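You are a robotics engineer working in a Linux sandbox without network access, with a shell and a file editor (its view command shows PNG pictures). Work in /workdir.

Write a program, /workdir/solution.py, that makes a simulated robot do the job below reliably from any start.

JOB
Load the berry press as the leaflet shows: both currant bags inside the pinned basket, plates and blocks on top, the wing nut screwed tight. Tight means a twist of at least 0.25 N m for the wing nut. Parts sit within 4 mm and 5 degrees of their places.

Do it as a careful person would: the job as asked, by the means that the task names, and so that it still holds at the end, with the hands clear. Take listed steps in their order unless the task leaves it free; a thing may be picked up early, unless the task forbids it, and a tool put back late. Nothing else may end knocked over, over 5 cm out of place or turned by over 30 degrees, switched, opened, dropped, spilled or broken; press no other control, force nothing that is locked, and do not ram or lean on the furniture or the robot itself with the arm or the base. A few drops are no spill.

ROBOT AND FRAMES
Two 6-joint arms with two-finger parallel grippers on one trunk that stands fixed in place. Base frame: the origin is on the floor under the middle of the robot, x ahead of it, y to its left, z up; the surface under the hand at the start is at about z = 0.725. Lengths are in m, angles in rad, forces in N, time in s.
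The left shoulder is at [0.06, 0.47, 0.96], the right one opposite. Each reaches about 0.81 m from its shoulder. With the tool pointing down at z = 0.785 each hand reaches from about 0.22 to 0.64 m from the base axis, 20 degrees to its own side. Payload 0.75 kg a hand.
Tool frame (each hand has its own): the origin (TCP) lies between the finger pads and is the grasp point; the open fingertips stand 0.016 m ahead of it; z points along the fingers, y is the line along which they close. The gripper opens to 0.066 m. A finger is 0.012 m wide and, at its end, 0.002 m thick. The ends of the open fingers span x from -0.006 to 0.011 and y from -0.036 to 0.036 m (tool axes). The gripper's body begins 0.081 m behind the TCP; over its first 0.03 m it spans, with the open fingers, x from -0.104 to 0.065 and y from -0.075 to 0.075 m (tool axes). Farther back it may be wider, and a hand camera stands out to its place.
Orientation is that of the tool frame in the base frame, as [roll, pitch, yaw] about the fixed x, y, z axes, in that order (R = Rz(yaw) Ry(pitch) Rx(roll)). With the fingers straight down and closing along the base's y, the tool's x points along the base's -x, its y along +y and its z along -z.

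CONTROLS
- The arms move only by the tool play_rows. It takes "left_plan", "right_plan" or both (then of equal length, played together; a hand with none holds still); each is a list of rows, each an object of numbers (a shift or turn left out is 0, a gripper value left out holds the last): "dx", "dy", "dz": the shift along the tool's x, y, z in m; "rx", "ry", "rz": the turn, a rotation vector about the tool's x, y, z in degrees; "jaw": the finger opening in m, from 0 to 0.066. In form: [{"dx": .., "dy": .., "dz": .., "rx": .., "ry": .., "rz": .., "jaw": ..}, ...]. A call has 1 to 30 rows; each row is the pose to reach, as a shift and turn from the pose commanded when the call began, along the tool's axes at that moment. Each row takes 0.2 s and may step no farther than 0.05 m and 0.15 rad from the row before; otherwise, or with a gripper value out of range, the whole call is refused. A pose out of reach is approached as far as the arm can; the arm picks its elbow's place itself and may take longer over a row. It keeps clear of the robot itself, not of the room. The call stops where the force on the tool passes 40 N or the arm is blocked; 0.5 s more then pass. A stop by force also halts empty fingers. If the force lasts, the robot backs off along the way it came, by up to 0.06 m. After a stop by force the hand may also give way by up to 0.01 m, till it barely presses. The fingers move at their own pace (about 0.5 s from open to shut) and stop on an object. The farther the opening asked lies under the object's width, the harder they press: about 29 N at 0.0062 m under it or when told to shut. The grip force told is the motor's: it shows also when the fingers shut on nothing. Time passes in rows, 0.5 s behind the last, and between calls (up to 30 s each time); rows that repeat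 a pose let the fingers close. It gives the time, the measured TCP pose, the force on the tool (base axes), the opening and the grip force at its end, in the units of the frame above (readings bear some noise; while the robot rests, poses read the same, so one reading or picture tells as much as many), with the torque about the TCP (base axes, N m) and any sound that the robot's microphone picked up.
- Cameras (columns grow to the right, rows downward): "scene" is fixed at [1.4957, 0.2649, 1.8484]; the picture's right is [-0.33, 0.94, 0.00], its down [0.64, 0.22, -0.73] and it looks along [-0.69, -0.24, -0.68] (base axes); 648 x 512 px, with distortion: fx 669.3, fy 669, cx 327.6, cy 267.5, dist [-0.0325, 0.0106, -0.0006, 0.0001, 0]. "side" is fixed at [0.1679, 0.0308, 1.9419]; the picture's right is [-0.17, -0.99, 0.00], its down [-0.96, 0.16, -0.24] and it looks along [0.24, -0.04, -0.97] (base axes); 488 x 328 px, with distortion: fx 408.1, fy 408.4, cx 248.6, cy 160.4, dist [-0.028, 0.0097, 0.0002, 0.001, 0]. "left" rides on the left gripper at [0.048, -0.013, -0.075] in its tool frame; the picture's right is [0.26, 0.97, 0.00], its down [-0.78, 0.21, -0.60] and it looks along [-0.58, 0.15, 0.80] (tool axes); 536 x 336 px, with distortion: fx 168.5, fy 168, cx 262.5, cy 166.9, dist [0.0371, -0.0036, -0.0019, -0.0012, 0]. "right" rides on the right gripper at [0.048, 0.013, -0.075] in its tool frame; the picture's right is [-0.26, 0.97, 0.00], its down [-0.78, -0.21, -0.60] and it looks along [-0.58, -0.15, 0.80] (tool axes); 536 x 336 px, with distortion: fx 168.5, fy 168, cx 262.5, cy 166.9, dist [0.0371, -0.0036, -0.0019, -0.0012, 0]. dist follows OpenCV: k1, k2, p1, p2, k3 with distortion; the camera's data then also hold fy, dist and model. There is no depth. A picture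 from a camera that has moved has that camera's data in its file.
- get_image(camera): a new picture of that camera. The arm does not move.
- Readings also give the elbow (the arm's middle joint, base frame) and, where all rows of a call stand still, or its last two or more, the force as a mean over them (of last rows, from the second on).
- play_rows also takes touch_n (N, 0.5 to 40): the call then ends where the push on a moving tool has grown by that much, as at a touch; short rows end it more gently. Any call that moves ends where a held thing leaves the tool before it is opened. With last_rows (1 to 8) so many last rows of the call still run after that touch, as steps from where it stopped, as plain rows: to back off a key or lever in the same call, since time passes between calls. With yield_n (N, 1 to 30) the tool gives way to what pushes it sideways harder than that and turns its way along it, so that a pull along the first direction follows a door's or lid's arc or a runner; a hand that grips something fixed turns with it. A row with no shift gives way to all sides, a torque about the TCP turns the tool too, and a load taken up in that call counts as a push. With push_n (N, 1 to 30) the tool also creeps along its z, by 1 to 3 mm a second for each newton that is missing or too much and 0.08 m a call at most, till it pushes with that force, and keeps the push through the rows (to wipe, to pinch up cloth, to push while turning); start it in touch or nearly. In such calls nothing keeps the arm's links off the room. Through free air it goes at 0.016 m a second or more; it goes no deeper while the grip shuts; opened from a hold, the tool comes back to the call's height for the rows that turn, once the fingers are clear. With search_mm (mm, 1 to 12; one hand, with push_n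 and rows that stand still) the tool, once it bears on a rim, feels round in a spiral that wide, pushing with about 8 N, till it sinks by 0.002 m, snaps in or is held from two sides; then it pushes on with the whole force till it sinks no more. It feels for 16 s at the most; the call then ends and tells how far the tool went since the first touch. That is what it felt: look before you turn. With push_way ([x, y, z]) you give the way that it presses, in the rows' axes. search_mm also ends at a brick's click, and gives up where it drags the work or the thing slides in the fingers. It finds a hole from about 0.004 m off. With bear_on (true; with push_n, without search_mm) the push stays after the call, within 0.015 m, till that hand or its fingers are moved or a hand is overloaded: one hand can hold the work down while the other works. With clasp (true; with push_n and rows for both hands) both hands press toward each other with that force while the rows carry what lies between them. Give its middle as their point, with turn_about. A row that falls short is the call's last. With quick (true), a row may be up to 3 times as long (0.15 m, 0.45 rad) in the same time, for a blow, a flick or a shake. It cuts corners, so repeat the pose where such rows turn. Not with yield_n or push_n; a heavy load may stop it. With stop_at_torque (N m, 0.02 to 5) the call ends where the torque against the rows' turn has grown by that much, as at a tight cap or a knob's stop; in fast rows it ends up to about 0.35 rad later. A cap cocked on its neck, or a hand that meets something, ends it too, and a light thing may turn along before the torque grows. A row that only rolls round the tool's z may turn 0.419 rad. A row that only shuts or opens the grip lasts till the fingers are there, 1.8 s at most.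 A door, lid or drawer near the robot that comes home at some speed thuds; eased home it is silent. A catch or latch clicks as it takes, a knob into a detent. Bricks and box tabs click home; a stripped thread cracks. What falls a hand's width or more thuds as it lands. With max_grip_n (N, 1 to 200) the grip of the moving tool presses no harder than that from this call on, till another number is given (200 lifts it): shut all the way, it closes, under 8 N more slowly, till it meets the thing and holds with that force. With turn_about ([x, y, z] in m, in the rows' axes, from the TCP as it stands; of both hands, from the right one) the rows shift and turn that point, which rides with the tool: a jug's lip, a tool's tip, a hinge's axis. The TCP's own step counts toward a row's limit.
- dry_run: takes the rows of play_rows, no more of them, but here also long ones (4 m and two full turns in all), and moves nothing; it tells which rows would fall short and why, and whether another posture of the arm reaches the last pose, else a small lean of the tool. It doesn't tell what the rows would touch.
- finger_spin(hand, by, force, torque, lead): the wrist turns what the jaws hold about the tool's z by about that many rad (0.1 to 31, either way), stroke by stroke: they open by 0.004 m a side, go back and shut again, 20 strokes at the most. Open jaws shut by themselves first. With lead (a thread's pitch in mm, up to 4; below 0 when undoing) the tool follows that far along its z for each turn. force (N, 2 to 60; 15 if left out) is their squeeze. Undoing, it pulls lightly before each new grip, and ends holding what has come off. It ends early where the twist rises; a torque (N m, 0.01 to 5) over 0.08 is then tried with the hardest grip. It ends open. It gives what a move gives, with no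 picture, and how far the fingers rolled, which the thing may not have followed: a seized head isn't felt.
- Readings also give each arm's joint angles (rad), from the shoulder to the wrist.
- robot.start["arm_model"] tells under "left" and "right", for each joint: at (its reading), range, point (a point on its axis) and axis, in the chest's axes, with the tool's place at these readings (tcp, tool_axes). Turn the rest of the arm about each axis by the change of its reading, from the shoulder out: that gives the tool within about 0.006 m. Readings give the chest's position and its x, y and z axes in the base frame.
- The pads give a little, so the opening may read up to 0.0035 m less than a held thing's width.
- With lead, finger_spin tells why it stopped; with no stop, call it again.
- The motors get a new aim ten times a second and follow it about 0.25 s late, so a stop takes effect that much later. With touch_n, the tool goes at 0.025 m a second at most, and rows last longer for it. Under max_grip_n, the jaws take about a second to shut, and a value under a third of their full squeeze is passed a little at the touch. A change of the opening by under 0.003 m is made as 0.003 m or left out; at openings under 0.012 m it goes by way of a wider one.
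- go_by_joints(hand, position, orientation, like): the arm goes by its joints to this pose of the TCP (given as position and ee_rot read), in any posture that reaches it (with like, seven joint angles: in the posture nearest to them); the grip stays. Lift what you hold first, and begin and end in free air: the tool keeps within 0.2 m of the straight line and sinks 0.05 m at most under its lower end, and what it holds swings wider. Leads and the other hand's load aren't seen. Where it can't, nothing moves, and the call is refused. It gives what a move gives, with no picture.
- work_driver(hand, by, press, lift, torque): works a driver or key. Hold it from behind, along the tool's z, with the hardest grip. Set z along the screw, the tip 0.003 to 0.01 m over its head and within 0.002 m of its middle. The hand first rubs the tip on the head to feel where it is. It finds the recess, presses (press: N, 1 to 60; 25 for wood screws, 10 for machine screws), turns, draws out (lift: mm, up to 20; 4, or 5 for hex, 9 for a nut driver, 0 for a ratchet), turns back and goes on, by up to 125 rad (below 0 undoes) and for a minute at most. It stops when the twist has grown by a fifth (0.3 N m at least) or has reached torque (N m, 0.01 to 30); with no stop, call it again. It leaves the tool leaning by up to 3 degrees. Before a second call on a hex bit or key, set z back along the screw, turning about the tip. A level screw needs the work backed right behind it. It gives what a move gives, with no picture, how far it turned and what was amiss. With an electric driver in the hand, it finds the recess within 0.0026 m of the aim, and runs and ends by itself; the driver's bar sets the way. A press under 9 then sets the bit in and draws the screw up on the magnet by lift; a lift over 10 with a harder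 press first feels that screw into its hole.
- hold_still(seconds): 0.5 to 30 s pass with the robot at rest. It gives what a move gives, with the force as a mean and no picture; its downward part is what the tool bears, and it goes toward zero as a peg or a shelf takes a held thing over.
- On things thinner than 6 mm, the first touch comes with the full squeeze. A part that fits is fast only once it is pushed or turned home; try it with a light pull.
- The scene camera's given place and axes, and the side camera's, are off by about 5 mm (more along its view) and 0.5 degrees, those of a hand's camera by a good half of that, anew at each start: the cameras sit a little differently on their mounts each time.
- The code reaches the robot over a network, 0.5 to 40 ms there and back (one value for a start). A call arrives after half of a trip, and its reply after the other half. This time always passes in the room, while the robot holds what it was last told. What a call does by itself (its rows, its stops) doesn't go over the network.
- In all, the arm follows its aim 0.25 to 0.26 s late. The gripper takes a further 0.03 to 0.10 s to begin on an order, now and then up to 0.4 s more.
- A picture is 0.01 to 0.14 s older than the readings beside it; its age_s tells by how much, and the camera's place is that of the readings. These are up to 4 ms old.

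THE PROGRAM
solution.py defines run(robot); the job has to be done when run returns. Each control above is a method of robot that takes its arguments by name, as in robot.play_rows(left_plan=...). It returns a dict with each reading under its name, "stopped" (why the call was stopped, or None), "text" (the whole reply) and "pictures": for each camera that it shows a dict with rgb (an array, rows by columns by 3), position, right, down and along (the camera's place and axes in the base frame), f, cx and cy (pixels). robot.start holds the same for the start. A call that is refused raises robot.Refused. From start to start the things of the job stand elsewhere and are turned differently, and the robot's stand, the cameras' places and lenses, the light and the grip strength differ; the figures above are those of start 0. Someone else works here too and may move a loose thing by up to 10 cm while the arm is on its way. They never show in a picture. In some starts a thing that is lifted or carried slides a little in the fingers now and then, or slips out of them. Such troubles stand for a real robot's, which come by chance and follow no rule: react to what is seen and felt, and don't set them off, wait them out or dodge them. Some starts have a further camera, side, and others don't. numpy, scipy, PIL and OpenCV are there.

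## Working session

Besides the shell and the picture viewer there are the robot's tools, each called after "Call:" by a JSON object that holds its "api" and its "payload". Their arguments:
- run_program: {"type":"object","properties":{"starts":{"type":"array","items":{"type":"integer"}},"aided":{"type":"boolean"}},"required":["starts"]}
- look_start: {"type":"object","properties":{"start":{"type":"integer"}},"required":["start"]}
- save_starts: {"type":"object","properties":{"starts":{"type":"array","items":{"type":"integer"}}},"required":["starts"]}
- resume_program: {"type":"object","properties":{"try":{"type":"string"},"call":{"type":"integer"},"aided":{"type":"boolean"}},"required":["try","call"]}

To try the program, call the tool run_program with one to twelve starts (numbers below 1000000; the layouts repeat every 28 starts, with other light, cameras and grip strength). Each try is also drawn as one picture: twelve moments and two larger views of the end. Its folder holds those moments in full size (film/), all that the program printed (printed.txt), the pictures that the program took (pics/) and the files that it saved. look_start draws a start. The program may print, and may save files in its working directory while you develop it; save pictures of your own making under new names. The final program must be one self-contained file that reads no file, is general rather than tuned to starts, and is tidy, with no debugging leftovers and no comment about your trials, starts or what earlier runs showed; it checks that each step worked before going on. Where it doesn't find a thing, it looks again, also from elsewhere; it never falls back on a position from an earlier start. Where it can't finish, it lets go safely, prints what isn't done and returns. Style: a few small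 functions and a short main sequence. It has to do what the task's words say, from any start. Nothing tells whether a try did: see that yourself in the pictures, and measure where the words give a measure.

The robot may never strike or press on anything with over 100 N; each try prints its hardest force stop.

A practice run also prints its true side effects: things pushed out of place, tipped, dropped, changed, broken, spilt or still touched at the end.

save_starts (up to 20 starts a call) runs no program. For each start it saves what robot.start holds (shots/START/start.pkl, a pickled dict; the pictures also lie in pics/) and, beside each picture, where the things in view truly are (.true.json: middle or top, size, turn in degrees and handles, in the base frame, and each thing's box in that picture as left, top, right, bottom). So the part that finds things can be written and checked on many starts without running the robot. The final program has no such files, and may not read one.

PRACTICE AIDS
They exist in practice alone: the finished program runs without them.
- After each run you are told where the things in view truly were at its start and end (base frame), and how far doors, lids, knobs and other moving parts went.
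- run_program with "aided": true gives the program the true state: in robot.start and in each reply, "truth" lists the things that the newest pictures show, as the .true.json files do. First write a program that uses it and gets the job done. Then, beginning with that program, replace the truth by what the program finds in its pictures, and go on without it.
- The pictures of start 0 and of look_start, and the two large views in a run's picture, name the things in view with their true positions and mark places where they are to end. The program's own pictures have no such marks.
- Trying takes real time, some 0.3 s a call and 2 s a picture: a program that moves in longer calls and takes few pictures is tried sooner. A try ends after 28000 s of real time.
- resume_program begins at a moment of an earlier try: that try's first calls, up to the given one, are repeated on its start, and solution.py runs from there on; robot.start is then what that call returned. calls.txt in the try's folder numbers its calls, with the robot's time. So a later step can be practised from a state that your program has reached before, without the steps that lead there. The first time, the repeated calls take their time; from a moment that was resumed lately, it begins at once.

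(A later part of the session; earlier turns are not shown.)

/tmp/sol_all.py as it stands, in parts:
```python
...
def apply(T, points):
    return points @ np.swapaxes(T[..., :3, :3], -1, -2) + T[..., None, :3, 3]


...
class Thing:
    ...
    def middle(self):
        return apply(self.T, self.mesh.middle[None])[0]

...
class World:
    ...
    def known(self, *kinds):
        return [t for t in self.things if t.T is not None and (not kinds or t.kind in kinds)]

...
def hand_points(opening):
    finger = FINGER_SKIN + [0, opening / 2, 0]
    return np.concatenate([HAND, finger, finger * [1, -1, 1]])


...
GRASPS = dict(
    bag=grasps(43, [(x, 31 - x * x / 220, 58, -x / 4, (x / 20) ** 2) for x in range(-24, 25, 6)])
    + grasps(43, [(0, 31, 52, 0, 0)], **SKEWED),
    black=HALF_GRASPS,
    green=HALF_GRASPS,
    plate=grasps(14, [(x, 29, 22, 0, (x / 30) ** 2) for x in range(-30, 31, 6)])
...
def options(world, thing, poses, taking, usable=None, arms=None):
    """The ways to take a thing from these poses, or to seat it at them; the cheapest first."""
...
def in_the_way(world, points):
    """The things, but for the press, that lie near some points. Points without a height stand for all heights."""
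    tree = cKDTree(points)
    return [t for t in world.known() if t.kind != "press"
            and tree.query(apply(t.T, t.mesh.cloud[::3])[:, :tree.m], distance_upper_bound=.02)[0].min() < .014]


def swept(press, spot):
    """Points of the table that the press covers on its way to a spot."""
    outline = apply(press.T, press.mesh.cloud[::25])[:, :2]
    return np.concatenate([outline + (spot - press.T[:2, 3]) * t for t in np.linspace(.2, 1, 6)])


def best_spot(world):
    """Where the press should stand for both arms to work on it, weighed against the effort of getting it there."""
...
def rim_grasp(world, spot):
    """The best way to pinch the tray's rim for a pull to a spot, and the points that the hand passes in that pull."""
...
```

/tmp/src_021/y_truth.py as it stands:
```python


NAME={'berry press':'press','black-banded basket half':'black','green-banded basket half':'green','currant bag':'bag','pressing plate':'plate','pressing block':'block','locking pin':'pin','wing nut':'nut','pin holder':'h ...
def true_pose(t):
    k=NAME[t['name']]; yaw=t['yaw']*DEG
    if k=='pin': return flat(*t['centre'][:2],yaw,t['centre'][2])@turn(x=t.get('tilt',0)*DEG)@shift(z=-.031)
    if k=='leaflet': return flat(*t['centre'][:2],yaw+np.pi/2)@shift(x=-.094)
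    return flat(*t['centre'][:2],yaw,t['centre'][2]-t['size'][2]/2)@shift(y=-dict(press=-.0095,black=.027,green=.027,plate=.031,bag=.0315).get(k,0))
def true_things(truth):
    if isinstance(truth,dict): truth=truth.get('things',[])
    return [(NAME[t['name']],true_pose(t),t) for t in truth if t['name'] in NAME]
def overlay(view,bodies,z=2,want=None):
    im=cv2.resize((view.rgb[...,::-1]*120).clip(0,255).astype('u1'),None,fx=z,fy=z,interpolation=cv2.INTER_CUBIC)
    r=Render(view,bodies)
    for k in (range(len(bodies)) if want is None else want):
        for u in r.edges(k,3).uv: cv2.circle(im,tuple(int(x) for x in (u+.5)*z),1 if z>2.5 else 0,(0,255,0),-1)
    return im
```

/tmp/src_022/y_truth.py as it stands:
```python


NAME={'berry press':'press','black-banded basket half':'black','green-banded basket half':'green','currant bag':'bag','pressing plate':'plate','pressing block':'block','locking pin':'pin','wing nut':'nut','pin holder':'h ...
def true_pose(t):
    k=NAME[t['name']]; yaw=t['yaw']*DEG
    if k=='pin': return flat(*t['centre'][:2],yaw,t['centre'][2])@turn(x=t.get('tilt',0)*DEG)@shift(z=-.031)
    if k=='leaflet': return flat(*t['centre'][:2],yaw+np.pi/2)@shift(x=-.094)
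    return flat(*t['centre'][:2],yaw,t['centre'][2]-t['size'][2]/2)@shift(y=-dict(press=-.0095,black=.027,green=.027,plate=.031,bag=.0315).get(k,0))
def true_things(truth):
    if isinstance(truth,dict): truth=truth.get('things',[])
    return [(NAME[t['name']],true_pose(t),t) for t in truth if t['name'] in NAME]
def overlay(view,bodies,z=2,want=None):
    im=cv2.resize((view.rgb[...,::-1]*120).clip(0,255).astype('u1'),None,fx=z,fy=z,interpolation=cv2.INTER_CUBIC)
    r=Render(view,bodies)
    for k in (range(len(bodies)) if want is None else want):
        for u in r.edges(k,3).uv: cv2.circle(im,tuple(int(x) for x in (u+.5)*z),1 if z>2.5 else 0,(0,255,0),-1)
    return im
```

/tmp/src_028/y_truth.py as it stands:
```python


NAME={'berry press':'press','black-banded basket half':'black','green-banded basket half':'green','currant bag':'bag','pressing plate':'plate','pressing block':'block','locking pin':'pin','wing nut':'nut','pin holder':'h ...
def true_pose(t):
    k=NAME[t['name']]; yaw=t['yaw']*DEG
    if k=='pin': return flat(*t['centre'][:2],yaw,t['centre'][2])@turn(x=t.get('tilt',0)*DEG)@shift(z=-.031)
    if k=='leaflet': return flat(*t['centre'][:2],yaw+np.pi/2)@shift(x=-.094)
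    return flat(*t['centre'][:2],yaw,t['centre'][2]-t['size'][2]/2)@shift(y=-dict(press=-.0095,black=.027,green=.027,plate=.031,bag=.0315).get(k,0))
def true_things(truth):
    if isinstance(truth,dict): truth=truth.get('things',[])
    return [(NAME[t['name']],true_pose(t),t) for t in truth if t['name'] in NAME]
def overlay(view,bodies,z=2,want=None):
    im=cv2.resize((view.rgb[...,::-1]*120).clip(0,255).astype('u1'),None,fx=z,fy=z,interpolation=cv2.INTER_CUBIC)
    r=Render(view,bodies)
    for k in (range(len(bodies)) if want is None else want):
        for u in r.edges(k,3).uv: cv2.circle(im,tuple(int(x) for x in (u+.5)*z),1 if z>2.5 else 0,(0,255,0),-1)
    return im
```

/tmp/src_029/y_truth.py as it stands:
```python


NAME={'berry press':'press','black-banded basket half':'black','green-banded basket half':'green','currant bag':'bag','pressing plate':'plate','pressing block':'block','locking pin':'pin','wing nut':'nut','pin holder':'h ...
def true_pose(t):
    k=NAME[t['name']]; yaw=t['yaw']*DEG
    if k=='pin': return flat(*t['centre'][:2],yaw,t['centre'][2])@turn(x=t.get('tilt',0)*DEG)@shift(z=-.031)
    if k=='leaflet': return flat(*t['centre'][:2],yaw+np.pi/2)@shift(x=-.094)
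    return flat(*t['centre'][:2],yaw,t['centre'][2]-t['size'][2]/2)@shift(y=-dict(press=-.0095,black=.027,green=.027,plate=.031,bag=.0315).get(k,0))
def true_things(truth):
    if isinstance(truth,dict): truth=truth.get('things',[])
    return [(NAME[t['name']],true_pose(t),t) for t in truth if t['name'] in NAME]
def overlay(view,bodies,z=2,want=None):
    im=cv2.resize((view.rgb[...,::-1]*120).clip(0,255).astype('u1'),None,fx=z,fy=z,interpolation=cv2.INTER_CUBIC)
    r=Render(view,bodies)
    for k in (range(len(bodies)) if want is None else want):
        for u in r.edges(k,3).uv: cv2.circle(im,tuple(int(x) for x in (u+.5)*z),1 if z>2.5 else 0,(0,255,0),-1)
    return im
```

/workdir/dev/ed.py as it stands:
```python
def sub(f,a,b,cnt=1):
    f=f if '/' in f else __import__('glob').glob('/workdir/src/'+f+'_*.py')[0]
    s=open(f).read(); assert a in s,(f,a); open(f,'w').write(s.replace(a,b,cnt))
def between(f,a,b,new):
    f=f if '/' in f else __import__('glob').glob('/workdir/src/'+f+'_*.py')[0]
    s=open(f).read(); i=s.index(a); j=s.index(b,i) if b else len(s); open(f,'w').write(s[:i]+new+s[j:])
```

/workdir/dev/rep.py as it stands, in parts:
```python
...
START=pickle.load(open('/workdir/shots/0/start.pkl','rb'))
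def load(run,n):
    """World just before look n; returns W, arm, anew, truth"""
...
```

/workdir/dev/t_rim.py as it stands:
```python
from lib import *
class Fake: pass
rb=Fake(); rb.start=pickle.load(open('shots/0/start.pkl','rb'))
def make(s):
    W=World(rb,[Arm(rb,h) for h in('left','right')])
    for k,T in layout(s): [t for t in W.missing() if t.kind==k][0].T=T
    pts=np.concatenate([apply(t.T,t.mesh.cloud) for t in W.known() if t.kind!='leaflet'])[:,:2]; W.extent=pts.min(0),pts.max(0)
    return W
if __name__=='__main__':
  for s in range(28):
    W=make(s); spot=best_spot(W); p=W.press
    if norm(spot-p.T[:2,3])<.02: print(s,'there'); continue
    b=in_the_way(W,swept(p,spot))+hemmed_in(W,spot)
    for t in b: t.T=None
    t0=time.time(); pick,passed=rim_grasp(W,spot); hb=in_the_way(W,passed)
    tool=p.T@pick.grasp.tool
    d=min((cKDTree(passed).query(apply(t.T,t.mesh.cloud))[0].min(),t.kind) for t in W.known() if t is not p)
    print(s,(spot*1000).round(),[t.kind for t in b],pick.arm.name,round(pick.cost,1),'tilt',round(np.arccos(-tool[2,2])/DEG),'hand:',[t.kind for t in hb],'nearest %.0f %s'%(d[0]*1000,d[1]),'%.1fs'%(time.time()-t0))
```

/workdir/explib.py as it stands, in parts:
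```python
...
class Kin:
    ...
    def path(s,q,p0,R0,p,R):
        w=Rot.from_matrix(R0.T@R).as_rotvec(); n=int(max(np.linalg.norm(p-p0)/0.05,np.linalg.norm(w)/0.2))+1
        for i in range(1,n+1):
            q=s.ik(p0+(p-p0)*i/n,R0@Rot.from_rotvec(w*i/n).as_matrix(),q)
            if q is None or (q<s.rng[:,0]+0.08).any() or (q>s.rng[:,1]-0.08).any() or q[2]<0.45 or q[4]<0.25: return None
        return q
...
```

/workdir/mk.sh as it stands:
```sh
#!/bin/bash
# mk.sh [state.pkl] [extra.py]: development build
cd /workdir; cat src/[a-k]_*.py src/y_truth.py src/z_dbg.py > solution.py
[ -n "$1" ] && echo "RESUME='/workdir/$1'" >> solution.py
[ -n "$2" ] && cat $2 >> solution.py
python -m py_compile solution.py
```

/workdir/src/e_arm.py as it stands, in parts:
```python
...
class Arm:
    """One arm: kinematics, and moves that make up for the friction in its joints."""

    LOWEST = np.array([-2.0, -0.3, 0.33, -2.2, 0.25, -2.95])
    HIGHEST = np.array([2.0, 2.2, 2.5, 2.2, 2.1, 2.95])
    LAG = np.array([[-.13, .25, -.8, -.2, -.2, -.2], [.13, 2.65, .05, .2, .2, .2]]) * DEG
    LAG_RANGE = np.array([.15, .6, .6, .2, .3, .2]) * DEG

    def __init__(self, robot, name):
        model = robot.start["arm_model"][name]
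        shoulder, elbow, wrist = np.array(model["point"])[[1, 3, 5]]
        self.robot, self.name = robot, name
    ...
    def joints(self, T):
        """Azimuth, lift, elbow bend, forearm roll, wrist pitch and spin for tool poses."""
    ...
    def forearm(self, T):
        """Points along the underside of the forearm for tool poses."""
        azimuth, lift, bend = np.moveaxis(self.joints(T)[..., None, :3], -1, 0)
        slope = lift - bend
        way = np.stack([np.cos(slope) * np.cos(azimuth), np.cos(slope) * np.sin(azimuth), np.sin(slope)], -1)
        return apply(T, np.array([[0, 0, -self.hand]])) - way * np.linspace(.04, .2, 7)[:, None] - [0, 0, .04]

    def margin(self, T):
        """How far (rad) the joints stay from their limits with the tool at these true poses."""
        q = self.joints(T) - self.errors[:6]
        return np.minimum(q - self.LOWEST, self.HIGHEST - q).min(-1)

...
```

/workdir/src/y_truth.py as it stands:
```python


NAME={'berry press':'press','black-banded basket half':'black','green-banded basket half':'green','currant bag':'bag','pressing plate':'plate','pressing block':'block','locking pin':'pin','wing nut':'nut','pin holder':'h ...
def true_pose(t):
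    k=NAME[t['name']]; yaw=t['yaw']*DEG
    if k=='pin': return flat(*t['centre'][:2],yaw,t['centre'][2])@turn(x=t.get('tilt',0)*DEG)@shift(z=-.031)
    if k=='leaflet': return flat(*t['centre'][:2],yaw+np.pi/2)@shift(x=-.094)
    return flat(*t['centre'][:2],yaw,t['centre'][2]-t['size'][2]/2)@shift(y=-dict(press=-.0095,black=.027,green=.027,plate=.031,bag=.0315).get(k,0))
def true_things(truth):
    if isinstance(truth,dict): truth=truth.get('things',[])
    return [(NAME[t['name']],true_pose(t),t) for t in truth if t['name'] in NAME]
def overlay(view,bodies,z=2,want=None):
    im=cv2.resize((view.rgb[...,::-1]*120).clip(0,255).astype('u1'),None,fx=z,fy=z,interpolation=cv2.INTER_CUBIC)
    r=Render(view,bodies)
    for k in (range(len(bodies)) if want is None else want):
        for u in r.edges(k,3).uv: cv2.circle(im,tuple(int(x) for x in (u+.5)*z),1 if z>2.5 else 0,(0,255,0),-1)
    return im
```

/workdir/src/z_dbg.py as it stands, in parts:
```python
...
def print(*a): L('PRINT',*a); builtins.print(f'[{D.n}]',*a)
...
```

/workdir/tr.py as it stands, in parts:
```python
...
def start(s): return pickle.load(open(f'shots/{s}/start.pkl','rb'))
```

```bash
cd /workdir; cat > dev/tmp.py <<'E'
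from rep import *
m=START['arm_model']['right']
for k in m: print(k,np.round(m[k],3).tolist() if not isinstance(m[k],str) else m[k])
W,arm,anew,TT=load('042_start26',29); q=arm.joints(arm.read); print(q,arm.upper,arm.fore,arm.hand,arm.shoulder)
print(arm.forearm(arm.true)*1000, arm.true)
H=apply(arm.true,hand_points(.017))
for t in W.known(): 
    if t is not arm.load: print(t.kind,round(cKDTree(np.r_[H,arm.forearm(arm.true)]).query(apply(t.T,t.mesh.cloud))[0].min()*1000),end=', ')
print(H[:,2].min())
E
./py dev/tmp.py; awk '$1>=63 && $1<=80' runs/042_start26/forces.txt | tr '\n' ' '; ls runs/042_start26/film
```

```text
at [0.613, 0.047, 0.0, 1.623, -0.0, 1.484, 0.611]
range [[-3.054, 3.054], [-1.815, 1.222], [0.0, 0.0], [0.035, 3.107], [-3.054, 3.054], [-1.833, 2.199], [-3.054, 3.054]]
point [[0.06, -0.47, -0.048], [0.06, -0.47, 0.0], [0.06, -0.47, 0.0], [0.12, -0.428, 0.297], [0.283, -0.313, 0.277], [0.364, -0.256, 0.267], [0.363, -0.257, 0.162]]
axis [[0.0, 0.0, 1.0], [-0.576, 0.818, 0.0], [0.0, 0.0, 0.0], [-0.576, 0.818, 0.0], [0.814, 0.573, -0.099], [-0.576, 0.818, -0.0], [-0.01, -0.008, -1.0]]
63 24 [-13 -15  -2] 64 24 [5 7 1] 65 24 [2 2 2] 67 25 [1 1 3] 69 26 [-13 -15   4] 71 27 [-12 -16   7] 73 28 [-13 -16   4] 74 28 [-14 -14   4] 76 29 [-7 -8 -1] 78 30 [-7 -9 -1] 80 31 [-7 -7 -1] 00_0s.png
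01_15s.png
02_37s.png
03_53s.png
04_73s.png
05_87s.png
06_112s.png
07_134s.png
08_171s.png
09_192s.png
10_229s.png
11_247s.pngTraceback (most recent call last):
  File "/workdir/dev/tmp.py", line 3, in <module>
    for k in m: print(k,np.round(m[k],3).tolist() if not isinstance(m[k],str) else m[k])
                        ~~~~~~~~^^^^^^^^
    return _wrapfunc(a, 'round', decimals=decimals, out=out)
    return _wrapit(obj, method, *args, **kwds)
    result = getattr(arr, method)(*args, **kwds)
numpy._core._exceptions._UFuncOutputCastingError: Cannot cast ufunc 'multiply' output from dtype('float64') to dtype('bool') with casting rule 'same_kind'
```

View /workdir/runs/042_start26/film.png

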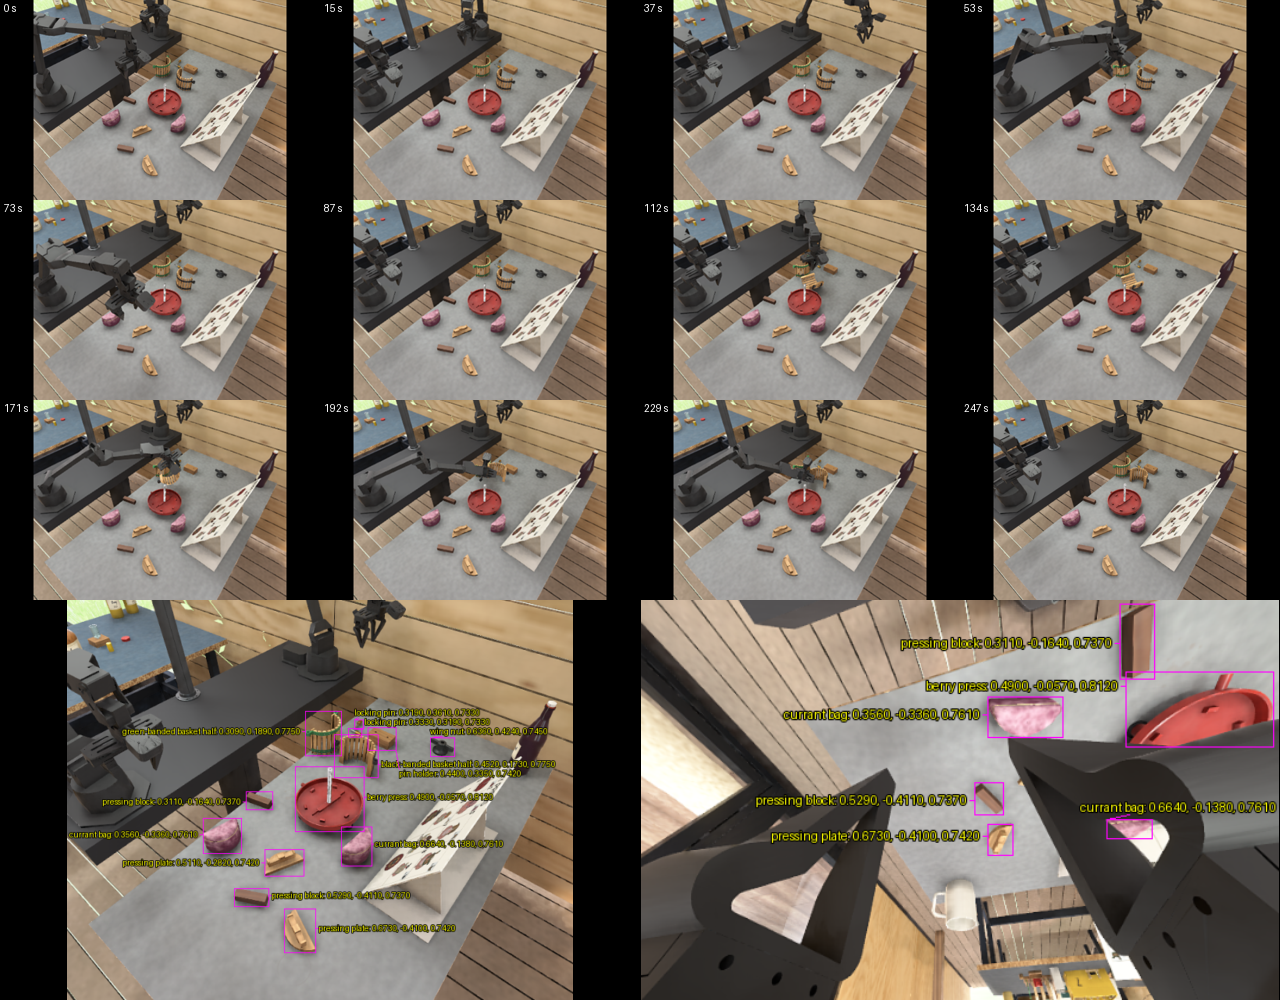

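```bash
cd /workdir; cat > dev/t_lift.py <<'E'
from t_rim import *
import copy as cp
def best(W,t):
    o=options(W,t,[t.T],True)
    if not o: return None
    o=o[0]; q=o.arm.joints(t.T@o.grasp.tool); return o,q
old=Arm.margin
def new(self,T):
    q=self.joints(T)-self.errors[:6]; lo=self.LOWEST.copy(); lo[1]=.14
    return (np.minimum(q-lo,self.HIGHEST-q)*[1,2,1,1,1,1]).min(-1)
for s in range(28):
    W=make(s); out=[]
    for t in W.known(*GRASPS):
        Arm.margin=old; a=best(W,t); Arm.margin=new; b=best(W,t)
        if a is None or b is None or a[1][1]<.2:
            f=lambda r:'NONE' if r is None else f"{r[0].arm.name[0]}{r[0].cost:.1f}{'r'*r[0].grasp.rough} l{r[1][1]:.2f} b{r[1][2]:.2f}"
            out.append(f"{t.kind}@{t.middle[:2].round(2)}: {f(a)} -> {f(b)};")
    if out: print(s,*out)
a=W.arms[1]; print(a.joints(a.read)[1]+rb.start['right_joint angles'][1],a.upper,a.fore,a.hand)
E
./py dev/t_lift.py
```

```text
16 pin@[0.69 0.31]: NONE -> NONE;
1.375413324946008 0.30586093245133483 0.3000275154048375 0.19981641574205056
```

```bash
cd /workdir; cat > /tmp/e5.py <<'E'
import sys; sys.path.insert(0,'/workdir/dev')
from ed import *
sub('e','LOWEST = np.array([-2.0, -0.3, 0.33','LOWEST = np.array([-2.0, 0.15, 0.33')
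sub('e','''stay from their limits with the tool at these true poses."""
        q = self.joints(T) - self.errors[:6]
        return np.minimum(q - self.LOWEST, self.HIGHEST - q).min(-1)''','''stay from their limits with the tool at these true poses. The lift counts triple."""
        q = self.joints(T) - self.errors[:6]
        return (np.minimum(q - self.LOWEST, self.HIGHEST - q) * [1, 3, 1, 1, 1, 1]).min(-1)''')
E
python /tmp/e5.py; awk 'length>120' src/[a-k]_*.py; cat > dev/t_lift2.py <<'E'
from t_rim import *
for s in range(28):
    W=make(s); out=[]
    for t in W.known('press'):
        spot=best_spot(W)
        if norm(spot-t.T[:2,3])>.02:
            for b in in_the_way(W,swept(t,spot)): b.T=None
            pick,_=rim_grasp(W,spot); q=pick.arm.joints(t.T@pick.grasp.tool); print(s,pick.arm.name[0],round(pick.cost,1),q[1:3],end=' | ')
E
./py dev/t_lift2.py; grep -n "242" -l -r runs/*/calls.txt 2>/dev/null | head -0; ls runs/03[3-6]_start242
```

```text
0 r 0.0 [0.42 0.79] | 1 r 0.0 [0.47 0.88] | 2 r 0.3 [0.46 0.89] | 3 l 0.0 [0.38 0.71] | 4 r 0.0 [0.45 0.85] | 5 r 0.0 [0.54 1.03] | 6 r 0.0 [0.57 1.09] | 7 l 0.3 [0.41 0.79] | 8 r 0.0 [0.44 0.84] | 9 r 0.2 [0.5  0.95] | 10 l 0.0 [0.35 0.66] | 11 r 0.0 [0.35 0.65] | 12 r 0.0 [0.39 0.73] | 13 l 0.0 [0.45 0.85] | 14 l 0.1 [0.37 0.72] | 15 r 0.0 [0.42 0.78] | 16 l 0.1 [0.4  0.79] | 17 l 0.0 [0.37 0.68] | 18 r 0.0 [0.46 0.87] | 19 l 0.1 [0.36 0.71] | 20 l 0.0 [0.43 0.82] | 22 r 0.0 [0.52 0.99] | 23 l 0.0 [0.43 0.8 ] | 24 l 0.0 [0.47 0.9 ] | 25 l 0.0 [0.42 0.77] | 26 r 0.0 [0.47 0.9 ] | 27 l 0.3 [0.33 0.61] | runs/033_start242:
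calls.txt
film
film.png
printed.txt
solution.py

runs/034_start242:
calls.txt
film
film.png
forces.txt
log.txt
printed.txt
solution.py

runs/035_start242:
calls.txt
film
film.png
pics
printed.txt
solution.py

runs/036_start242:
calls.txt
film
film.png
printed.txt
solution.py
```

```bash
cd /workdir; rm -rf runs/04[0-2]_*/dbg runs/04[0-2]_*/pics runs/039_*/pics runs/038_start274/dbg runs/035_start242/pics; ./mk.sh; du -sh runs
```

```text
679M	runs
```

Call:
{"api": "run_program", "payload": {"starts": [287,288,289,290,291,292,293,294,295,296,297,285], "aided": true}}

```text
start 287: the program ran to its end; ended at 1711 s after 1090 calls; force stops 0; side effects: none; picture: runs/043_start287/film.png
truly, at the start (base frame, m): berry press middle [0.459, -0.028, 0.812], turned -6.0 degrees; black-banded basket half middle [0.25, -0.001, 0.775], turned 103.0 degrees; green-banded basket half middle [0.302, 0.183, 0.775], turned -29.0 degrees; currant bag middle [0.545, -0.298, 0.761], turned -76.0 degrees; pressing plate middle [0.509, -0.423, 0.742], turned 36.0 degrees; pressing block middle [0.328, -0.223, 0.737], turned -40.0 degrees; locking pin middle [0.438, 0.324, 0.733], turned 11.0 degrees; currant bag middle [0.424, -0.279, 0.761], turned 67.0 degrees; pressing plate middle [0.221, -0.207, 0.742], turned 86.0 degrees; pressing block middle [0.33, -0.343, 0.737], turned 161.0 degrees; locking pin middle [0.578, 0.315, 0.733], turned -149.0 degrees; wing nut middle [0.47, 0.19, 0.745], turned -52.0 degrees; pin holder middle [0.34, 0.335, 0.742], turned 0.0 degrees
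truly, at the end (base frame, m): berry press middle [0.397, 0.018, 0.812], turned -1.0 degrees; black-banded basket half middle [0.399, 0.055, 0.809], turned -1.0 degrees; green-banded basket half middle [0.397, -0.002, 0.809], turned 179.0 degrees; currant bag middle [0.397, 0.06, 0.795], turned 0.0 degrees; pressing plate middle [0.397, -0.004, 0.848], turned 178.0 degrees; pressing block middle [0.419, 0.03, 0.871], turned 178.0 degrees; locking pin middle [0.476, 0.025, 0.848], turned 22.0 degrees; currant bag middle [0.396, -0.005, 0.795], turned 179.0 degrees; pressing plate middle [0.399, 0.058, 0.848], turned -1.0 degrees; pressing block middle [0.378, 0.027, 0.871], turned -1.0 degrees; locking pin middle [0.321, 0.028, 0.848], turned 80.0 degrees; wing nut middle [0.397, 0.027, 0.902], turned 69.0 degrees; pin holder middle [0.34, 0.335, 0.742], turned 0.0 degrees

start 288: the program ran to its end; ended at 1710 s after 1109 calls; force stops 0; side effects: none; picture: runs/043_start288/film.png
truly, at the start (base frame, m): berry press middle [0.516, -0.039, 0.812], turned -92.0 degrees; black-banded basket half middle [0.579, 0.175, 0.775], turned -90.0 degrees; green-banded basket half middle [0.418, 0.195, 0.775], turned -87.0 degrees; currant bag middle [0.619, -0.214, 0.761], turned -144.0 degrees; pressing plate middle [0.533, -0.441, 0.742], turned 169.0 degrees; pressing block middle [0.402, -0.216, 0.737], turned 15.0 degrees; locking pin middle [0.312, 0.369, 0.733], turned 161.0 degrees; currant bag middle [0.38, -0.4, 0.761], turned -143.0 degrees; pressing plate middle [0.494, -0.308, 0.742], turned -70.0 degrees; pressing block middle [0.341, -0.138, 0.737], turned -174.0 degrees; locking pin middle [0.635, 0.326, 0.733], turned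 1.0 degrees; wing nut middle [0.662, 0.436, 0.745], turned 46.0 degrees; pin holder middle [0.44, 0.335, 0.742], turned 0.0 degrees
truly, at the end (base frame, m): berry press middle [0.374, -0.015, 0.812], turned -100.0 degrees; black-banded basket half middle [0.411, -0.02, 0.809], turned -100.0 degrees; green-banded basket half middle [0.355, -0.011, 0.809], turned 80.0 degrees; currant bag middle [0.416, -0.021, 0.795], turned -99.0 degrees; pressing plate middle [0.415, -0.021, 0.848], turned -100.0 degrees; pressing block middle [0.387, 0.006, 0.871], turned -100.0 degrees; locking pin middle [0.396, 0.06, 0.848], turned -7.0 degrees; currant bag middle [0.352, -0.012, 0.795], turned 81.0 degrees; pressing plate middle [0.353, -0.01, 0.848], turned 80.0 degrees; pressing block middle [0.381, -0.037, 0.871], turned 82.0 degrees; locking pin middle [0.37, -0.091, 0.848], turned 47.0 degrees; wing nut middle [0.383, -0.017, 0.902], turned -116.0 degrees; pin holder middle [0.44, 0.335, 0.742], turned 0.0 degrees
[147] Trying again: the plate is not where it was

start 289: the program ran to its end; ended at 1791 s after 1153 calls; force stops 0; side effects: none; picture: runs/043_start289/film.png
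truly, at the start (base frame, m): berry press middle [0.53, -0.049, 0.812], turned -93.0 degrees; black-banded basket half middle [0.599, 0.196, 0.775], turned -72.0 degrees; green-banded basket half middle [0.428, 0.186, 0.775], turned -73.0 degrees; currant bag middle [0.621, -0.267, 0.761], turned -73.0 degrees; pressing plate middle [0.527, -0.445, 0.742], turned -94.0 degrees; pressing block middle [0.335, -0.004, 0.737], turned -86.0 degrees; locking pin middle [0.442, 0.442, 0.733], turned -49.0 degrees; currant bag middle [0.481, -0.262, 0.761], turned -56.0 degrees; pressing plate middle [0.338, -0.247, 0.742], turned 45.0 degrees; pressing block middle [0.328, -0.382, 0.737], turned -36.0 degrees; locking pin middle [0.333, 0.059, 0.733], turned -99.0 degrees; wing nut middle [0.63, 0.393, 0.745], turned -1.0 degrees; pin holder middle [0.44, 0.335, 0.742], turned 0.0 degrees
truly, at the end (base frame, m): berry press middle [0.353, -0.063, 0.812], turned -102.0 degrees; black-banded basket half middle [0.392, -0.072, 0.809], turned -102.0 degrees; green-banded basket half middle [0.335, -0.06, 0.809], turned 78.0 degrees; currant bag middle [0.332, -0.058, 0.795], turned 78.0 degrees; pressing plate middle [0.396, -0.073, 0.848], turned -103.0 degrees; pressing block middle [0.362, -0.089, 0.871], turned -101.0 degrees; locking pin middle [0.379, 0.01, 0.848], turned -1.0 degrees; currant bag middle [0.395, -0.071, 0.795], turned -103.0 degrees; pressing plate middle [0.333, -0.061, 0.848], turned 78.0 degrees; pressing block middle [0.369, -0.046, 0.871], turned -102.0 degrees; locking pin middle [0.347, -0.141, 0.848], turned 70.0 degrees; wing nut middle [0.362, -0.066, 0.902], turned -107.0 degrees; pin holder middle [0.44, 0.335, 0.742], turned 0.0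 degrees

start 290: the program ran to its end; ended at 1724 s after 1092 calls; force stops 0; side effects: none; picture: runs/043_start290/film.png
truly, at the start (base frame, m): berry press middle [0.538, 0.027, 0.812], turned -171.0 degrees; black-banded basket half middle [0.336, 0.199, 0.775], turned -94.0 degrees; green-banded basket half middle [0.488, 0.223, 0.775], turned -7.0 degrees; currant bag middle [0.615, -0.176, 0.761], turned 78.0 degrees; pressing plate middle [0.633, -0.368, 0.742], turned -119.0 degrees; pressing block middle [0.349, -0.153, 0.737], turned 136.0 degrees; locking pin middle [0.572, 0.402, 0.733], turned 159.0 degrees; currant bag middle [0.508, -0.235, 0.761], turned -81.0 degrees; pressing plate middle [0.489, -0.419, 0.742], turned 69.0 degrees; pressing block middle [0.382, -0.263, 0.737], turned -1.0 degrees; locking pin middle [0.514, 0.346, 0.733], turned 10.0 degrees; wing nut middle [0.67, 0.264, 0.745], turned 7.0 degrees; pin holder middle [0.44, 0.335, 0.742], turned 0.0 degrees
truly, at the end (base frame, m): berry press middle [0.395, 0.012, 0.812], turned -149.0 degrees; black-banded basket half middle [0.416, -0.02, 0.809], turned -149.0 degrees; green-banded basket half middle [0.385, 0.029, 0.809], turned 31.0 degrees; currant bag middle [0.419, -0.023, 0.795], turned -149.0 degrees; pressing plate middle [0.418, -0.023, 0.848], turned -149.0 degrees; pressing block middle [0.419, 0.017, 0.871], turned -149.0 degrees; locking pin middle [0.334, -0.035, 0.848], turned 90.0 degrees; currant bag middle [0.383, 0.032, 0.795], turned 32.0 degrees; pressing plate middle [0.385, 0.032, 0.848], turned 31.0 degrees; pressing block middle [0.384, -0.007, 0.871], turned -147.0 degrees; locking pin middle [0.466, 0.045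, 0.848], turned -27.0 degrees; wing nut middle [0.4, 0.004, 0.902], turned -142.0 degrees; pin holder middle [0.44, 0.335, 0.742], turned 0.0 degrees
[64] The bag sits badly and is taken again.
[130] Trying again: the plate has shifted

start 291: the program ran to its end; ended at 1814 s after 1164 calls; force stops 1, the hardest at 40 N; side effects: none; picture: runs/043_start291/film.png
truly, at the start (base frame, m): berry press middle [0.538, -0.006, 0.812], turned -174.0 degrees; black-banded basket half middle [0.632, 0.252, 0.775], turned -87.0 degrees; green-banded basket half middle [0.375, 0.173, 0.775], turned 3.0 degrees; currant bag middle [0.597, -0.231, 0.761], turned 27.0 degrees; pressing plate middle [0.616, -0.416, 0.742], turned -131.0 degrees; pressing block middle [0.351, 0.037, 0.737], turned 57.0 degrees; locking pin middle [0.341, 0.429, 0.733], turned 9.0 degrees; currant bag middle [0.365, -0.337, 0.761], turned 1.0 degrees; pressing plate middle [0.383, -0.227, 0.742], turned -97.0 degrees; pressing block middle [0.481, -0.347, 0.737], turned 171.0 degrees; locking pin middle [0.532, 0.262, 0.733], turned -118.0 degrees; wing nut middle [0.35, 0.28, 0.745], turned 99.0 degrees; pin holder middle [0.44, 0.385, 0.742], turned 0.0 degrees
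truly, at the end (base frame, m): berry press middle [0.403, 0.005, 0.812], turned -153.0 degrees; black-banded basket half middle [0.421, -0.028, 0.809], turned -153.0 degrees; green-banded basket half middle [0.394, 0.023, 0.809], turned 27.0 degrees; currant bag middle [0.392, 0.026, 0.795], turned 26.0 degrees; pressing plate middle [0.423, -0.029, 0.848], turned -153.0 degrees; pressing block middle [0.427, 0.009, 0.871], turned -151.0 degrees; locking pin middle [0.34, -0.037, 0.848], turned 117.0 degrees; currant bag middle [0.424, -0.033, 0.795], turned -153.0 degrees; pressing plate middle [0.393, 0.027, 0.848], turned 28.0 degrees; pressing block middle [0.391, -0.014, 0.871], turned -150.0 degrees; locking pin middle [0.476, 0.032, 0.848], turned -28.0 degrees; wing nut middle [0.407, -0.003, 0.902], turned -96.0 degrees; pin holder middle [0.44, 0.385, 0.742], turned 0.0 degrees
[69] The bag sits badly and is taken again.
[71] Trying again: the fingers did not get round the bag
[73] The bag sits badly and is taken again.
[87] Trying again: the fingers did not get round the black

start 292: the program ran to its end; ended at 1611 s after 1055 calls; force stops 0; side effects: none; picture: runs/043_start292/film.png
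truly, at the start (base frame, m): berry press middle [0.488, -0.038, 0.812], turned -89.0 degrees; black-banded basket half middle [0.549, 0.217, 0.775], turned -92.0 degrees; green-banded basket half middle [0.438, 0.182, 0.775], turned -95.0 degrees; currant bag middle [0.584, -0.272, 0.761], turned -80.0 degrees; pressing plate middle [0.626, -0.45, 0.742], turned -94.0 degrees; pressing block middle [0.388, -0.41, 0.737], turned -46.0 degrees; locking pin middle [0.309, 0.315, 0.733], turned -84.0 degrees; currant bag middle [0.477, -0.225, 0.761], turned -31.0 degrees; pressing plate middle [0.479, -0.371, 0.742], turned 89.0 degrees; pressing block middle [0.361, -0.21, 0.737], turned -170.0 degrees; locking pin middle [0.324, 0.151, 0.733], turned -11.0 degrees; wing nut middle [0.69, 0.302, 0.745], turned -148.0 degrees; pin holder middle [0.44, 0.335, 0.742], turned 0.0 degrees
truly, at the end (base frame, m): berry press middle [0.387, -0.023, 0.812], turned -97.0 degrees; black-banded basket half middle [0.424, -0.028, 0.809], turned -97.0 degrees; green-banded basket half middle [0.367, -0.021, 0.809], turned 83.0 degrees; currant bag middle [0.428, -0.027, 0.795], turned -96.0 degrees; pressing plate middle [0.428, -0.027, 0.848], turned -97.0 degrees; pressing block middle [0.397, -0.002, 0.871], turned 82.0 degrees; locking pin middle [0.386, -0.1, 0.848], turned 79.0 degrees; currant bag middle [0.364, -0.02, 0.795], turned 83.0 degrees; pressing plate middle [0.365, -0.019, 0.848], turned 82.0 degrees; pressing block middle [0.395, -0.043, 0.871], turned 83.0 degrees; locking pin middle [0.406, 0.052, 0.848], turned 17.0 degrees; wing nut middle [0.396, -0.024, 0.902], turned 77.0 degrees; pin holder middle [0.44, 0.335, 0.742], turned 0.0 degrees

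start 293: the program ran to its end; ended at 1804 s after 1159 calls; force stops 0; side effects: none; picture: runs/043_start293/film.png
truly, at the start (base frame, m): berry press middle [0.448, -0.031, 0.812], turned -91.0 degrees; black-banded basket half middle [0.529, 0.175, 0.775], turned -90.0 degrees; green-banded basket half middle [0.347, 0.167, 0.775], turned 31.0 degrees; currant bag middle [0.537, -0.21, 0.761], turned -79.0 degrees; pressing plate middle [0.588, -0.402, 0.742], turned 58.0 degrees; pressing block middle [0.301, -0.209, 0.737], turned -114.0 degrees; locking pin middle [0.258, 0.371, 0.733], turned -176.0 degrees; currant bag middle [0.404, -0.279, 0.761], turned -66.0 degrees; pressing plate middle [0.413, -0.515, 0.742], turned 112.0 degrees; pressing block middle [0.283, -0.367, 0.737], turned -102.0 degrees; locking pin middle [0.57, 0.307, 0.733], turned 5.0 degrees; wing nut middle [0.653, 0.312, 0.745], turned 157.0 degrees; pin holder middle [0.39, 0.335, 0.742], turned 0.0 degrees; leaflet middle [0.722, -0.022, 0.858], turned -83.0 degrees
truly, at the end (base frame, m): berry press middle [0.393, 0.008, 0.812], turned -86.0 degrees; black-banded basket half middle [0.431, 0.011, 0.809], turned -87.0 degrees; green-banded basket half middle [0.374, 0.007, 0.809], turned 94.0 degrees; currant bag middle [0.434, 0.012, 0.795], turned -87.0 degrees; pressing plate middle [0.435, 0.012, 0.848], turned -87.0 degrees; pressing block middle [0.404, -0.01, 0.871], turned -87.0 degrees; locking pin middle [0.407, -0.068, 0.848], turned 58.0 degrees; currant bag middle [0.371, 0.007, 0.795], turned 93.0 degrees; pressing plate middle [0.37, 0.009, 0.848], turned 92.0 degrees; pressing block middle [0.4, 0.031, 0.871], turned -87.0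 degrees; locking pin middle [0.398, 0.086, 0.848], turned 99.0 degrees; wing nut middle [0.402, 0.009, 0.902], turned 117.0 degrees; pin holder middle [0.39, 0.335, 0.742], turned 0.0 degrees
[79] Trying again: the left arm was stopped: stopped in row 13 (left hand): the held thing left the tool; the commanded pose is now the measured one
[86] Trying again: the left arm was stopped: stopped in row 11 (left hand): the held thing left the tool; the commanded pose is now the measured one
[130] Trying again: the right arm was stopped: stopped in row 12 (right hand): the held thing left the tool; the commanded pose is now the measured one
[152] Trying again: the right arm was stopped: stopped in row 19 (right hand): the held thing left the tool; the commanded pose is now the measured one
[192] Trying again: the block has turned between the fingers
[201] Trying again: the right arm was stopped: stopped in row 20 (right hand): the held thing left the tool; the commanded pose is now the measured one

start 294: the program ran to its end; ended at 1805 s after 1156 calls; force stops 0; side effects: none; picture: runs/043_start294/film.png
truly, at the start (base frame, m): berry press middle [0.562, 0.017, 0.812], turned -90.0 degrees; black-banded basket half middle [0.586, 0.233, 0.775], turned 159.0 degrees; green-banded basket half middle [0.38, 0.243, 0.775], turned 47.0 degrees; currant bag middle [0.573, -0.212, 0.761], turned -72.0 degrees; pressing plate middle [0.411, -0.372, 0.742], turned -73.0 degrees; pressing block middle [0.371, -0.042, 0.737], turned -76.0 degrees; locking pin middle [0.608, 0.419, 0.733], turned 64.0 degrees; currant bag middle [0.716, -0.399, 0.761], turned 48.0 degrees; pressing plate middle [0.578, -0.395, 0.742], turned -60.0 degrees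; pressing block middle [0.467, -0.199, 0.737], turned 147.0 degrees; locking pin middle [0.595, 0.369, 0.733], turned 85.0 degrees; wing nut middle [0.37, 0.427, 0.745], turned 64.0 degrees; pin holder middle [0.49, 0.385, 0.742], turned 0.0 degrees
truly, at the end (base frame, m): berry press middle [0.412, 0.012, 0.812], turned -79.0 degrees; black-banded basket half middle [0.449, 0.019, 0.809], turned -79.0 degrees; green-banded basket half middle [0.393, 0.008, 0.809], turned 101.0 degrees; currant bag middle [0.454, 0.021, 0.795], turned -79.0 degrees; pressing plate middle [0.39, 0.008, 0.848], turned 100.0 degrees; pressing block middle [0.417, 0.034, 0.871], turned -78.0 degrees; locking pin middle [0.436, -0.062, 0.848], turned 98.0 degrees; currant bag middle [0.39, 0.009, 0.795], turned 101.0 degrees; pressing plate middle [0.453, 0.02, 0.848], turned -79.0 degrees; pressing block middle [0.424, -0.007, 0.871], turned 101.0 degrees; locking pin middle [0.407, 0.089, 0.848], turned 18.0 degrees; wing nut middle [0.421, 0.014, 0.902], turned 66.0 degrees; pin holder middle [0.49, 0.385, 0.742], turned 0.0 degrees
[86] The bag sits badly and is taken again.

start 295: the program ran to its end; ended at 1581 s after 1059 calls; force stops 0; side effects: none; picture: runs/043_start295/film.png
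truly, at the start (base frame, m): berry press middle [0.58, -0.087, 0.812], turned 10.0 degrees; black-banded basket half middle [0.683, 0.161, 0.775], turned -5.0 degrees; green-banded basket half middle [0.476, 0.146, 0.775], turned 60.0 degrees; currant bag middle [0.593, -0.318, 0.761], turned -121.0 degrees; pressing plate middle [0.447, -0.489, 0.742], turned -57.0 degrees; pressing block middle [0.414, -0.308, 0.737], turned -14.0 degrees; locking pin middle [0.588, 0.387, 0.733], turned -111.0 degrees; currant bag middle [0.5, -0.293, 0.761], turned -96.0 degrees; pressing plate middle [0.726, -0.448, 0.742], turned -80.0 degrees; pressing block middle [0.638, -0.502, 0.737], turned 145.0 degrees; locking pin middle [0.434, 0.28, 0.733], turned 49.0 degrees; wing nut middle [0.682, 0.289, 0.745], turned -90.0 degrees
truly, at the end (base frame, m): berry press middle [0.462, -0.081, 0.812], turned -6.0 degrees; black-banded basket half middle [0.466, -0.043, 0.809], turned -6.0 degrees; green-banded basket half middle [0.46, -0.1, 0.809], turned 174.0 degrees; currant bag middle [0.459, -0.103, 0.795], turned 175.0 degrees; pressing plate middle [0.461, -0.102, 0.848], turned 174.0 degrees; pressing block middle [0.443, -0.069, 0.871], turned 176.0 degrees; locking pin middle [0.54, -0.079, 0.848], turned 15.0 degrees; currant bag middle [0.465, -0.039, 0.795], turned -5.0 degrees; pressing plate middle [0.467, -0.04, 0.848], turned -8.0 degrees; pressing block middle [0.485, -0.072, 0.871], turned 174.0 degrees; locking pin middle [0.386, -0.064, 0.848], turned 81.0 degrees; wing nut middle [0.463, -0.072, 0.902], turned -96.0 degrees; pin holder middle [0.54, 0.285, 0.742], turned 0.0 degrees

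start 296: the program ran to its end; ended at 1781 s after 1144 calls; force stops 0; side effects: none; picture: runs/043_start296/film.png
truly, at the start (base frame, m): berry press middle [0.564, 0.034, 0.812], turned -92.0 degrees; black-banded basket half middle [0.624, 0.284, 0.775], turned -103.0 degrees; green-banded basket half middle [0.42, 0.309, 0.775], turned 150.0 degrees; currant bag middle [0.599, -0.182, 0.761], turned 71.0 degrees; pressing plate middle [0.612, -0.312, 0.742], turned 7.0 degrees; pressing block middle [0.403, 0.058, 0.737], turned 161.0 degrees; locking pin middle [0.412, 0.183, 0.733], turned 3.0 degrees; currant bag middle [0.434, -0.151, 0.761], turned 76.0 degrees; pressing plate middle [0.457, -0.326, 0.742], turned -111.0 degrees; pressing block middle [0.333, -0.244, 0.737], turned -114.0 degrees; locking pin middle [0.687, 0.328, 0.733], turned 7.0 degrees; wing nut middle [0.544, 0.505, 0.745], turned -106.0 degrees; pin holder middle [0.44, 0.435, 0.742], turned 0.0 degrees
truly, at the end (base frame, m): berry press middle [0.416, 0.027, 0.812], turned -83.0 degrees; black-banded basket half middle [0.454, 0.031, 0.809], turned -83.0 degrees; green-banded basket half middle [0.396, 0.024, 0.809], turned 97.0 degrees; currant bag middle [0.456, 0.032, 0.795], turned -84.0 degrees; pressing plate middle [0.394, 0.024, 0.848], turned 96.0 degrees; pressing block middle [0.422, 0.047, 0.871], turned -83.0 degrees; locking pin middle [0.415, 0.104, 0.848], turned 33.0 degrees; currant bag middle [0.394, 0.024, 0.795], turned 98.0 degrees; pressing plate middle [0.457, 0.031, 0.848], turned -84.0 degrees; pressing block middle [0.427, 0.007, 0.871], turned 97.0 degrees; locking pin middle [0.434, -0.049, 0.848], turned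 61.0 degrees; wing nut middle [0.425, 0.028, 0.902], turned 99.0 degrees; pin holder middle [0.44, 0.435, 0.742], turned 0.0 degrees
[30] Trying again: the block is not where it was

start 297: the program ran to its end; ended at 1700 s after 1098 calls; force stops 0; side effects: none; picture: runs/043_start297/film.png
truly, at the start (base frame, m): berry press middle [0.401, -0.1, 0.812], turned -90.0 degrees; black-banded basket half middle [0.426, 0.116, 0.775], turned -135.0 degrees; green-banded basket half middle [0.509, 0.375, 0.775], turned -89.0 degrees; currant bag middle [0.272, -0.329, 0.761], turned 39.0 degrees; pressing plate middle [0.563, -0.437, 0.742], turned -141.0 degrees; pressing block middle [0.225, -0.109, 0.737], turned -35.0 degrees; locking pin middle [0.252, 0.264, 0.733], turned -38.0 degrees; currant bag middle [0.453, -0.3, 0.761], turned -167.0 degrees; pressing plate middle [0.371, -0.474, 0.742], turned -150.0 degrees; pressing block middle [0.235, -0.488, 0.737], turned 43.0 degrees; locking pin middle [0.4, 0.368, 0.733], turned 168.0 degrees; wing nut middle [0.652, 0.211, 0.745], turned 96.0 degrees; pin holder middle [0.34, 0.285, 0.742], turned 0.0 degrees; leaflet middle [0.686, -0.103, 0.858], turned -92.0 degrees
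truly, at the end (base frame, m): berry press middle [0.363, -0.042, 0.812], turned -91.0 degrees; black-banded basket half middle [0.401, -0.041, 0.809], turned -91.0 degrees; green-banded basket half middle [0.344, -0.042, 0.809], turned 89.0 degrees; currant bag middle [0.405, -0.041, 0.795], turned -91.0 degrees; pressing plate middle [0.405, -0.04, 0.848], turned -90.0 degrees; pressing block middle [0.372, -0.02, 0.871], turned -89.0 degrees; locking pin middle [0.371, -0.118, 0.848], turned 82.0 degrees; currant bag middle [0.34, -0.042, 0.795], turned 89.0 degrees; pressing plate middle [0.341, -0.041, 0.848], turned 89.0 degrees; pressing block middle [0.373, -0.061, 0.871], turned -88.0 degrees; locking pin middle [0.373, 0.036, 0.848], turned -8.0 degrees; wing nut middle [0.373, -0.042, 0.902], turned 111.0 degrees; pin holder middle [0.34, 0.285, 0.742], turned -1.0 degrees

start 285: the program ran to its end; ended at 1746 s after 1133 calls; force stops 0; side effects: none; picture: runs/043_start285/film.png
truly, at the start (base frame, m): berry press middle [0.45, -0.1, 0.812], turned -90.0 degrees; black-banded basket half middle [0.48, 0.113, 0.775], turned 76.0 degrees; green-banded basket half middle [0.32, 0.13, 0.775], turned -45.0 degrees; currant bag middle [0.572, -0.316, 0.761], turned -89.0 degrees; pressing plate middle [0.27, -0.24, 0.742], turned -87.0 degrees; pressing block middle [0.282, -0.064, 0.737], turned 11.0 degrees; locking pin middle [0.35, 0.373, 0.733], turned 50.0 degrees; currant bag middle [0.441, -0.283, 0.761], turned 139.0 degrees; pressing plate middle [0.493, -0.44, 0.742], turned -3.0 degrees; pressing block middle [0.316, -0.447, 0.737], turned 55.0 degrees; locking pin middle [0.623, 0.38, 0.733], turned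 -71.0 degrees; wing nut middle [0.489, 0.28, 0.745], turned -79.0 degrees; pin holder middle [0.39, 0.285, 0.742], turned 0.0 degrees
truly, at the end (base frame, m): berry press middle [0.357, -0.033, 0.812], turned -89.0 degrees; black-banded basket half middle [0.395, -0.033, 0.809], turned -90.0 degrees; green-banded basket half middle [0.338, -0.033, 0.809], turned 90.0 degrees; currant bag middle [0.332, -0.034, 0.795], turned 91.0 degrees; pressing plate middle [0.335, -0.032, 0.848], turned 90.0 degrees; pressing block middle [0.367, -0.053, 0.871], turned 92.0 degrees; locking pin middle [0.366, -0.109, 0.848], turned -34.0 degrees; currant bag middle [0.399, -0.032, 0.795], turned -89.0 degrees; pressing plate middle [0.398, -0.031, 0.848], turned -90.0 degrees; pressing block middle [0.365, -0.011, 0.871], turned -89.0 degrees; locking pin middle [0.366, 0.044, 0.848], turned 121.0 degrees; wing nut middle [0.366, -0.033, 0.902], turned -49.0 degrees; pin holder middle [0.389, 0.283, 0.742], turned 0.0 degrees
[69] The bag sits badly and is taken again.
[85] Trying again: the fingers did not get round the black
[138] Trying again: the fingers did not get round the pin
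[144] Trying again: the left arm was stopped: stopped in row 6 (left hand): the held thing left the tool; the commanded pose is now the measured one
```

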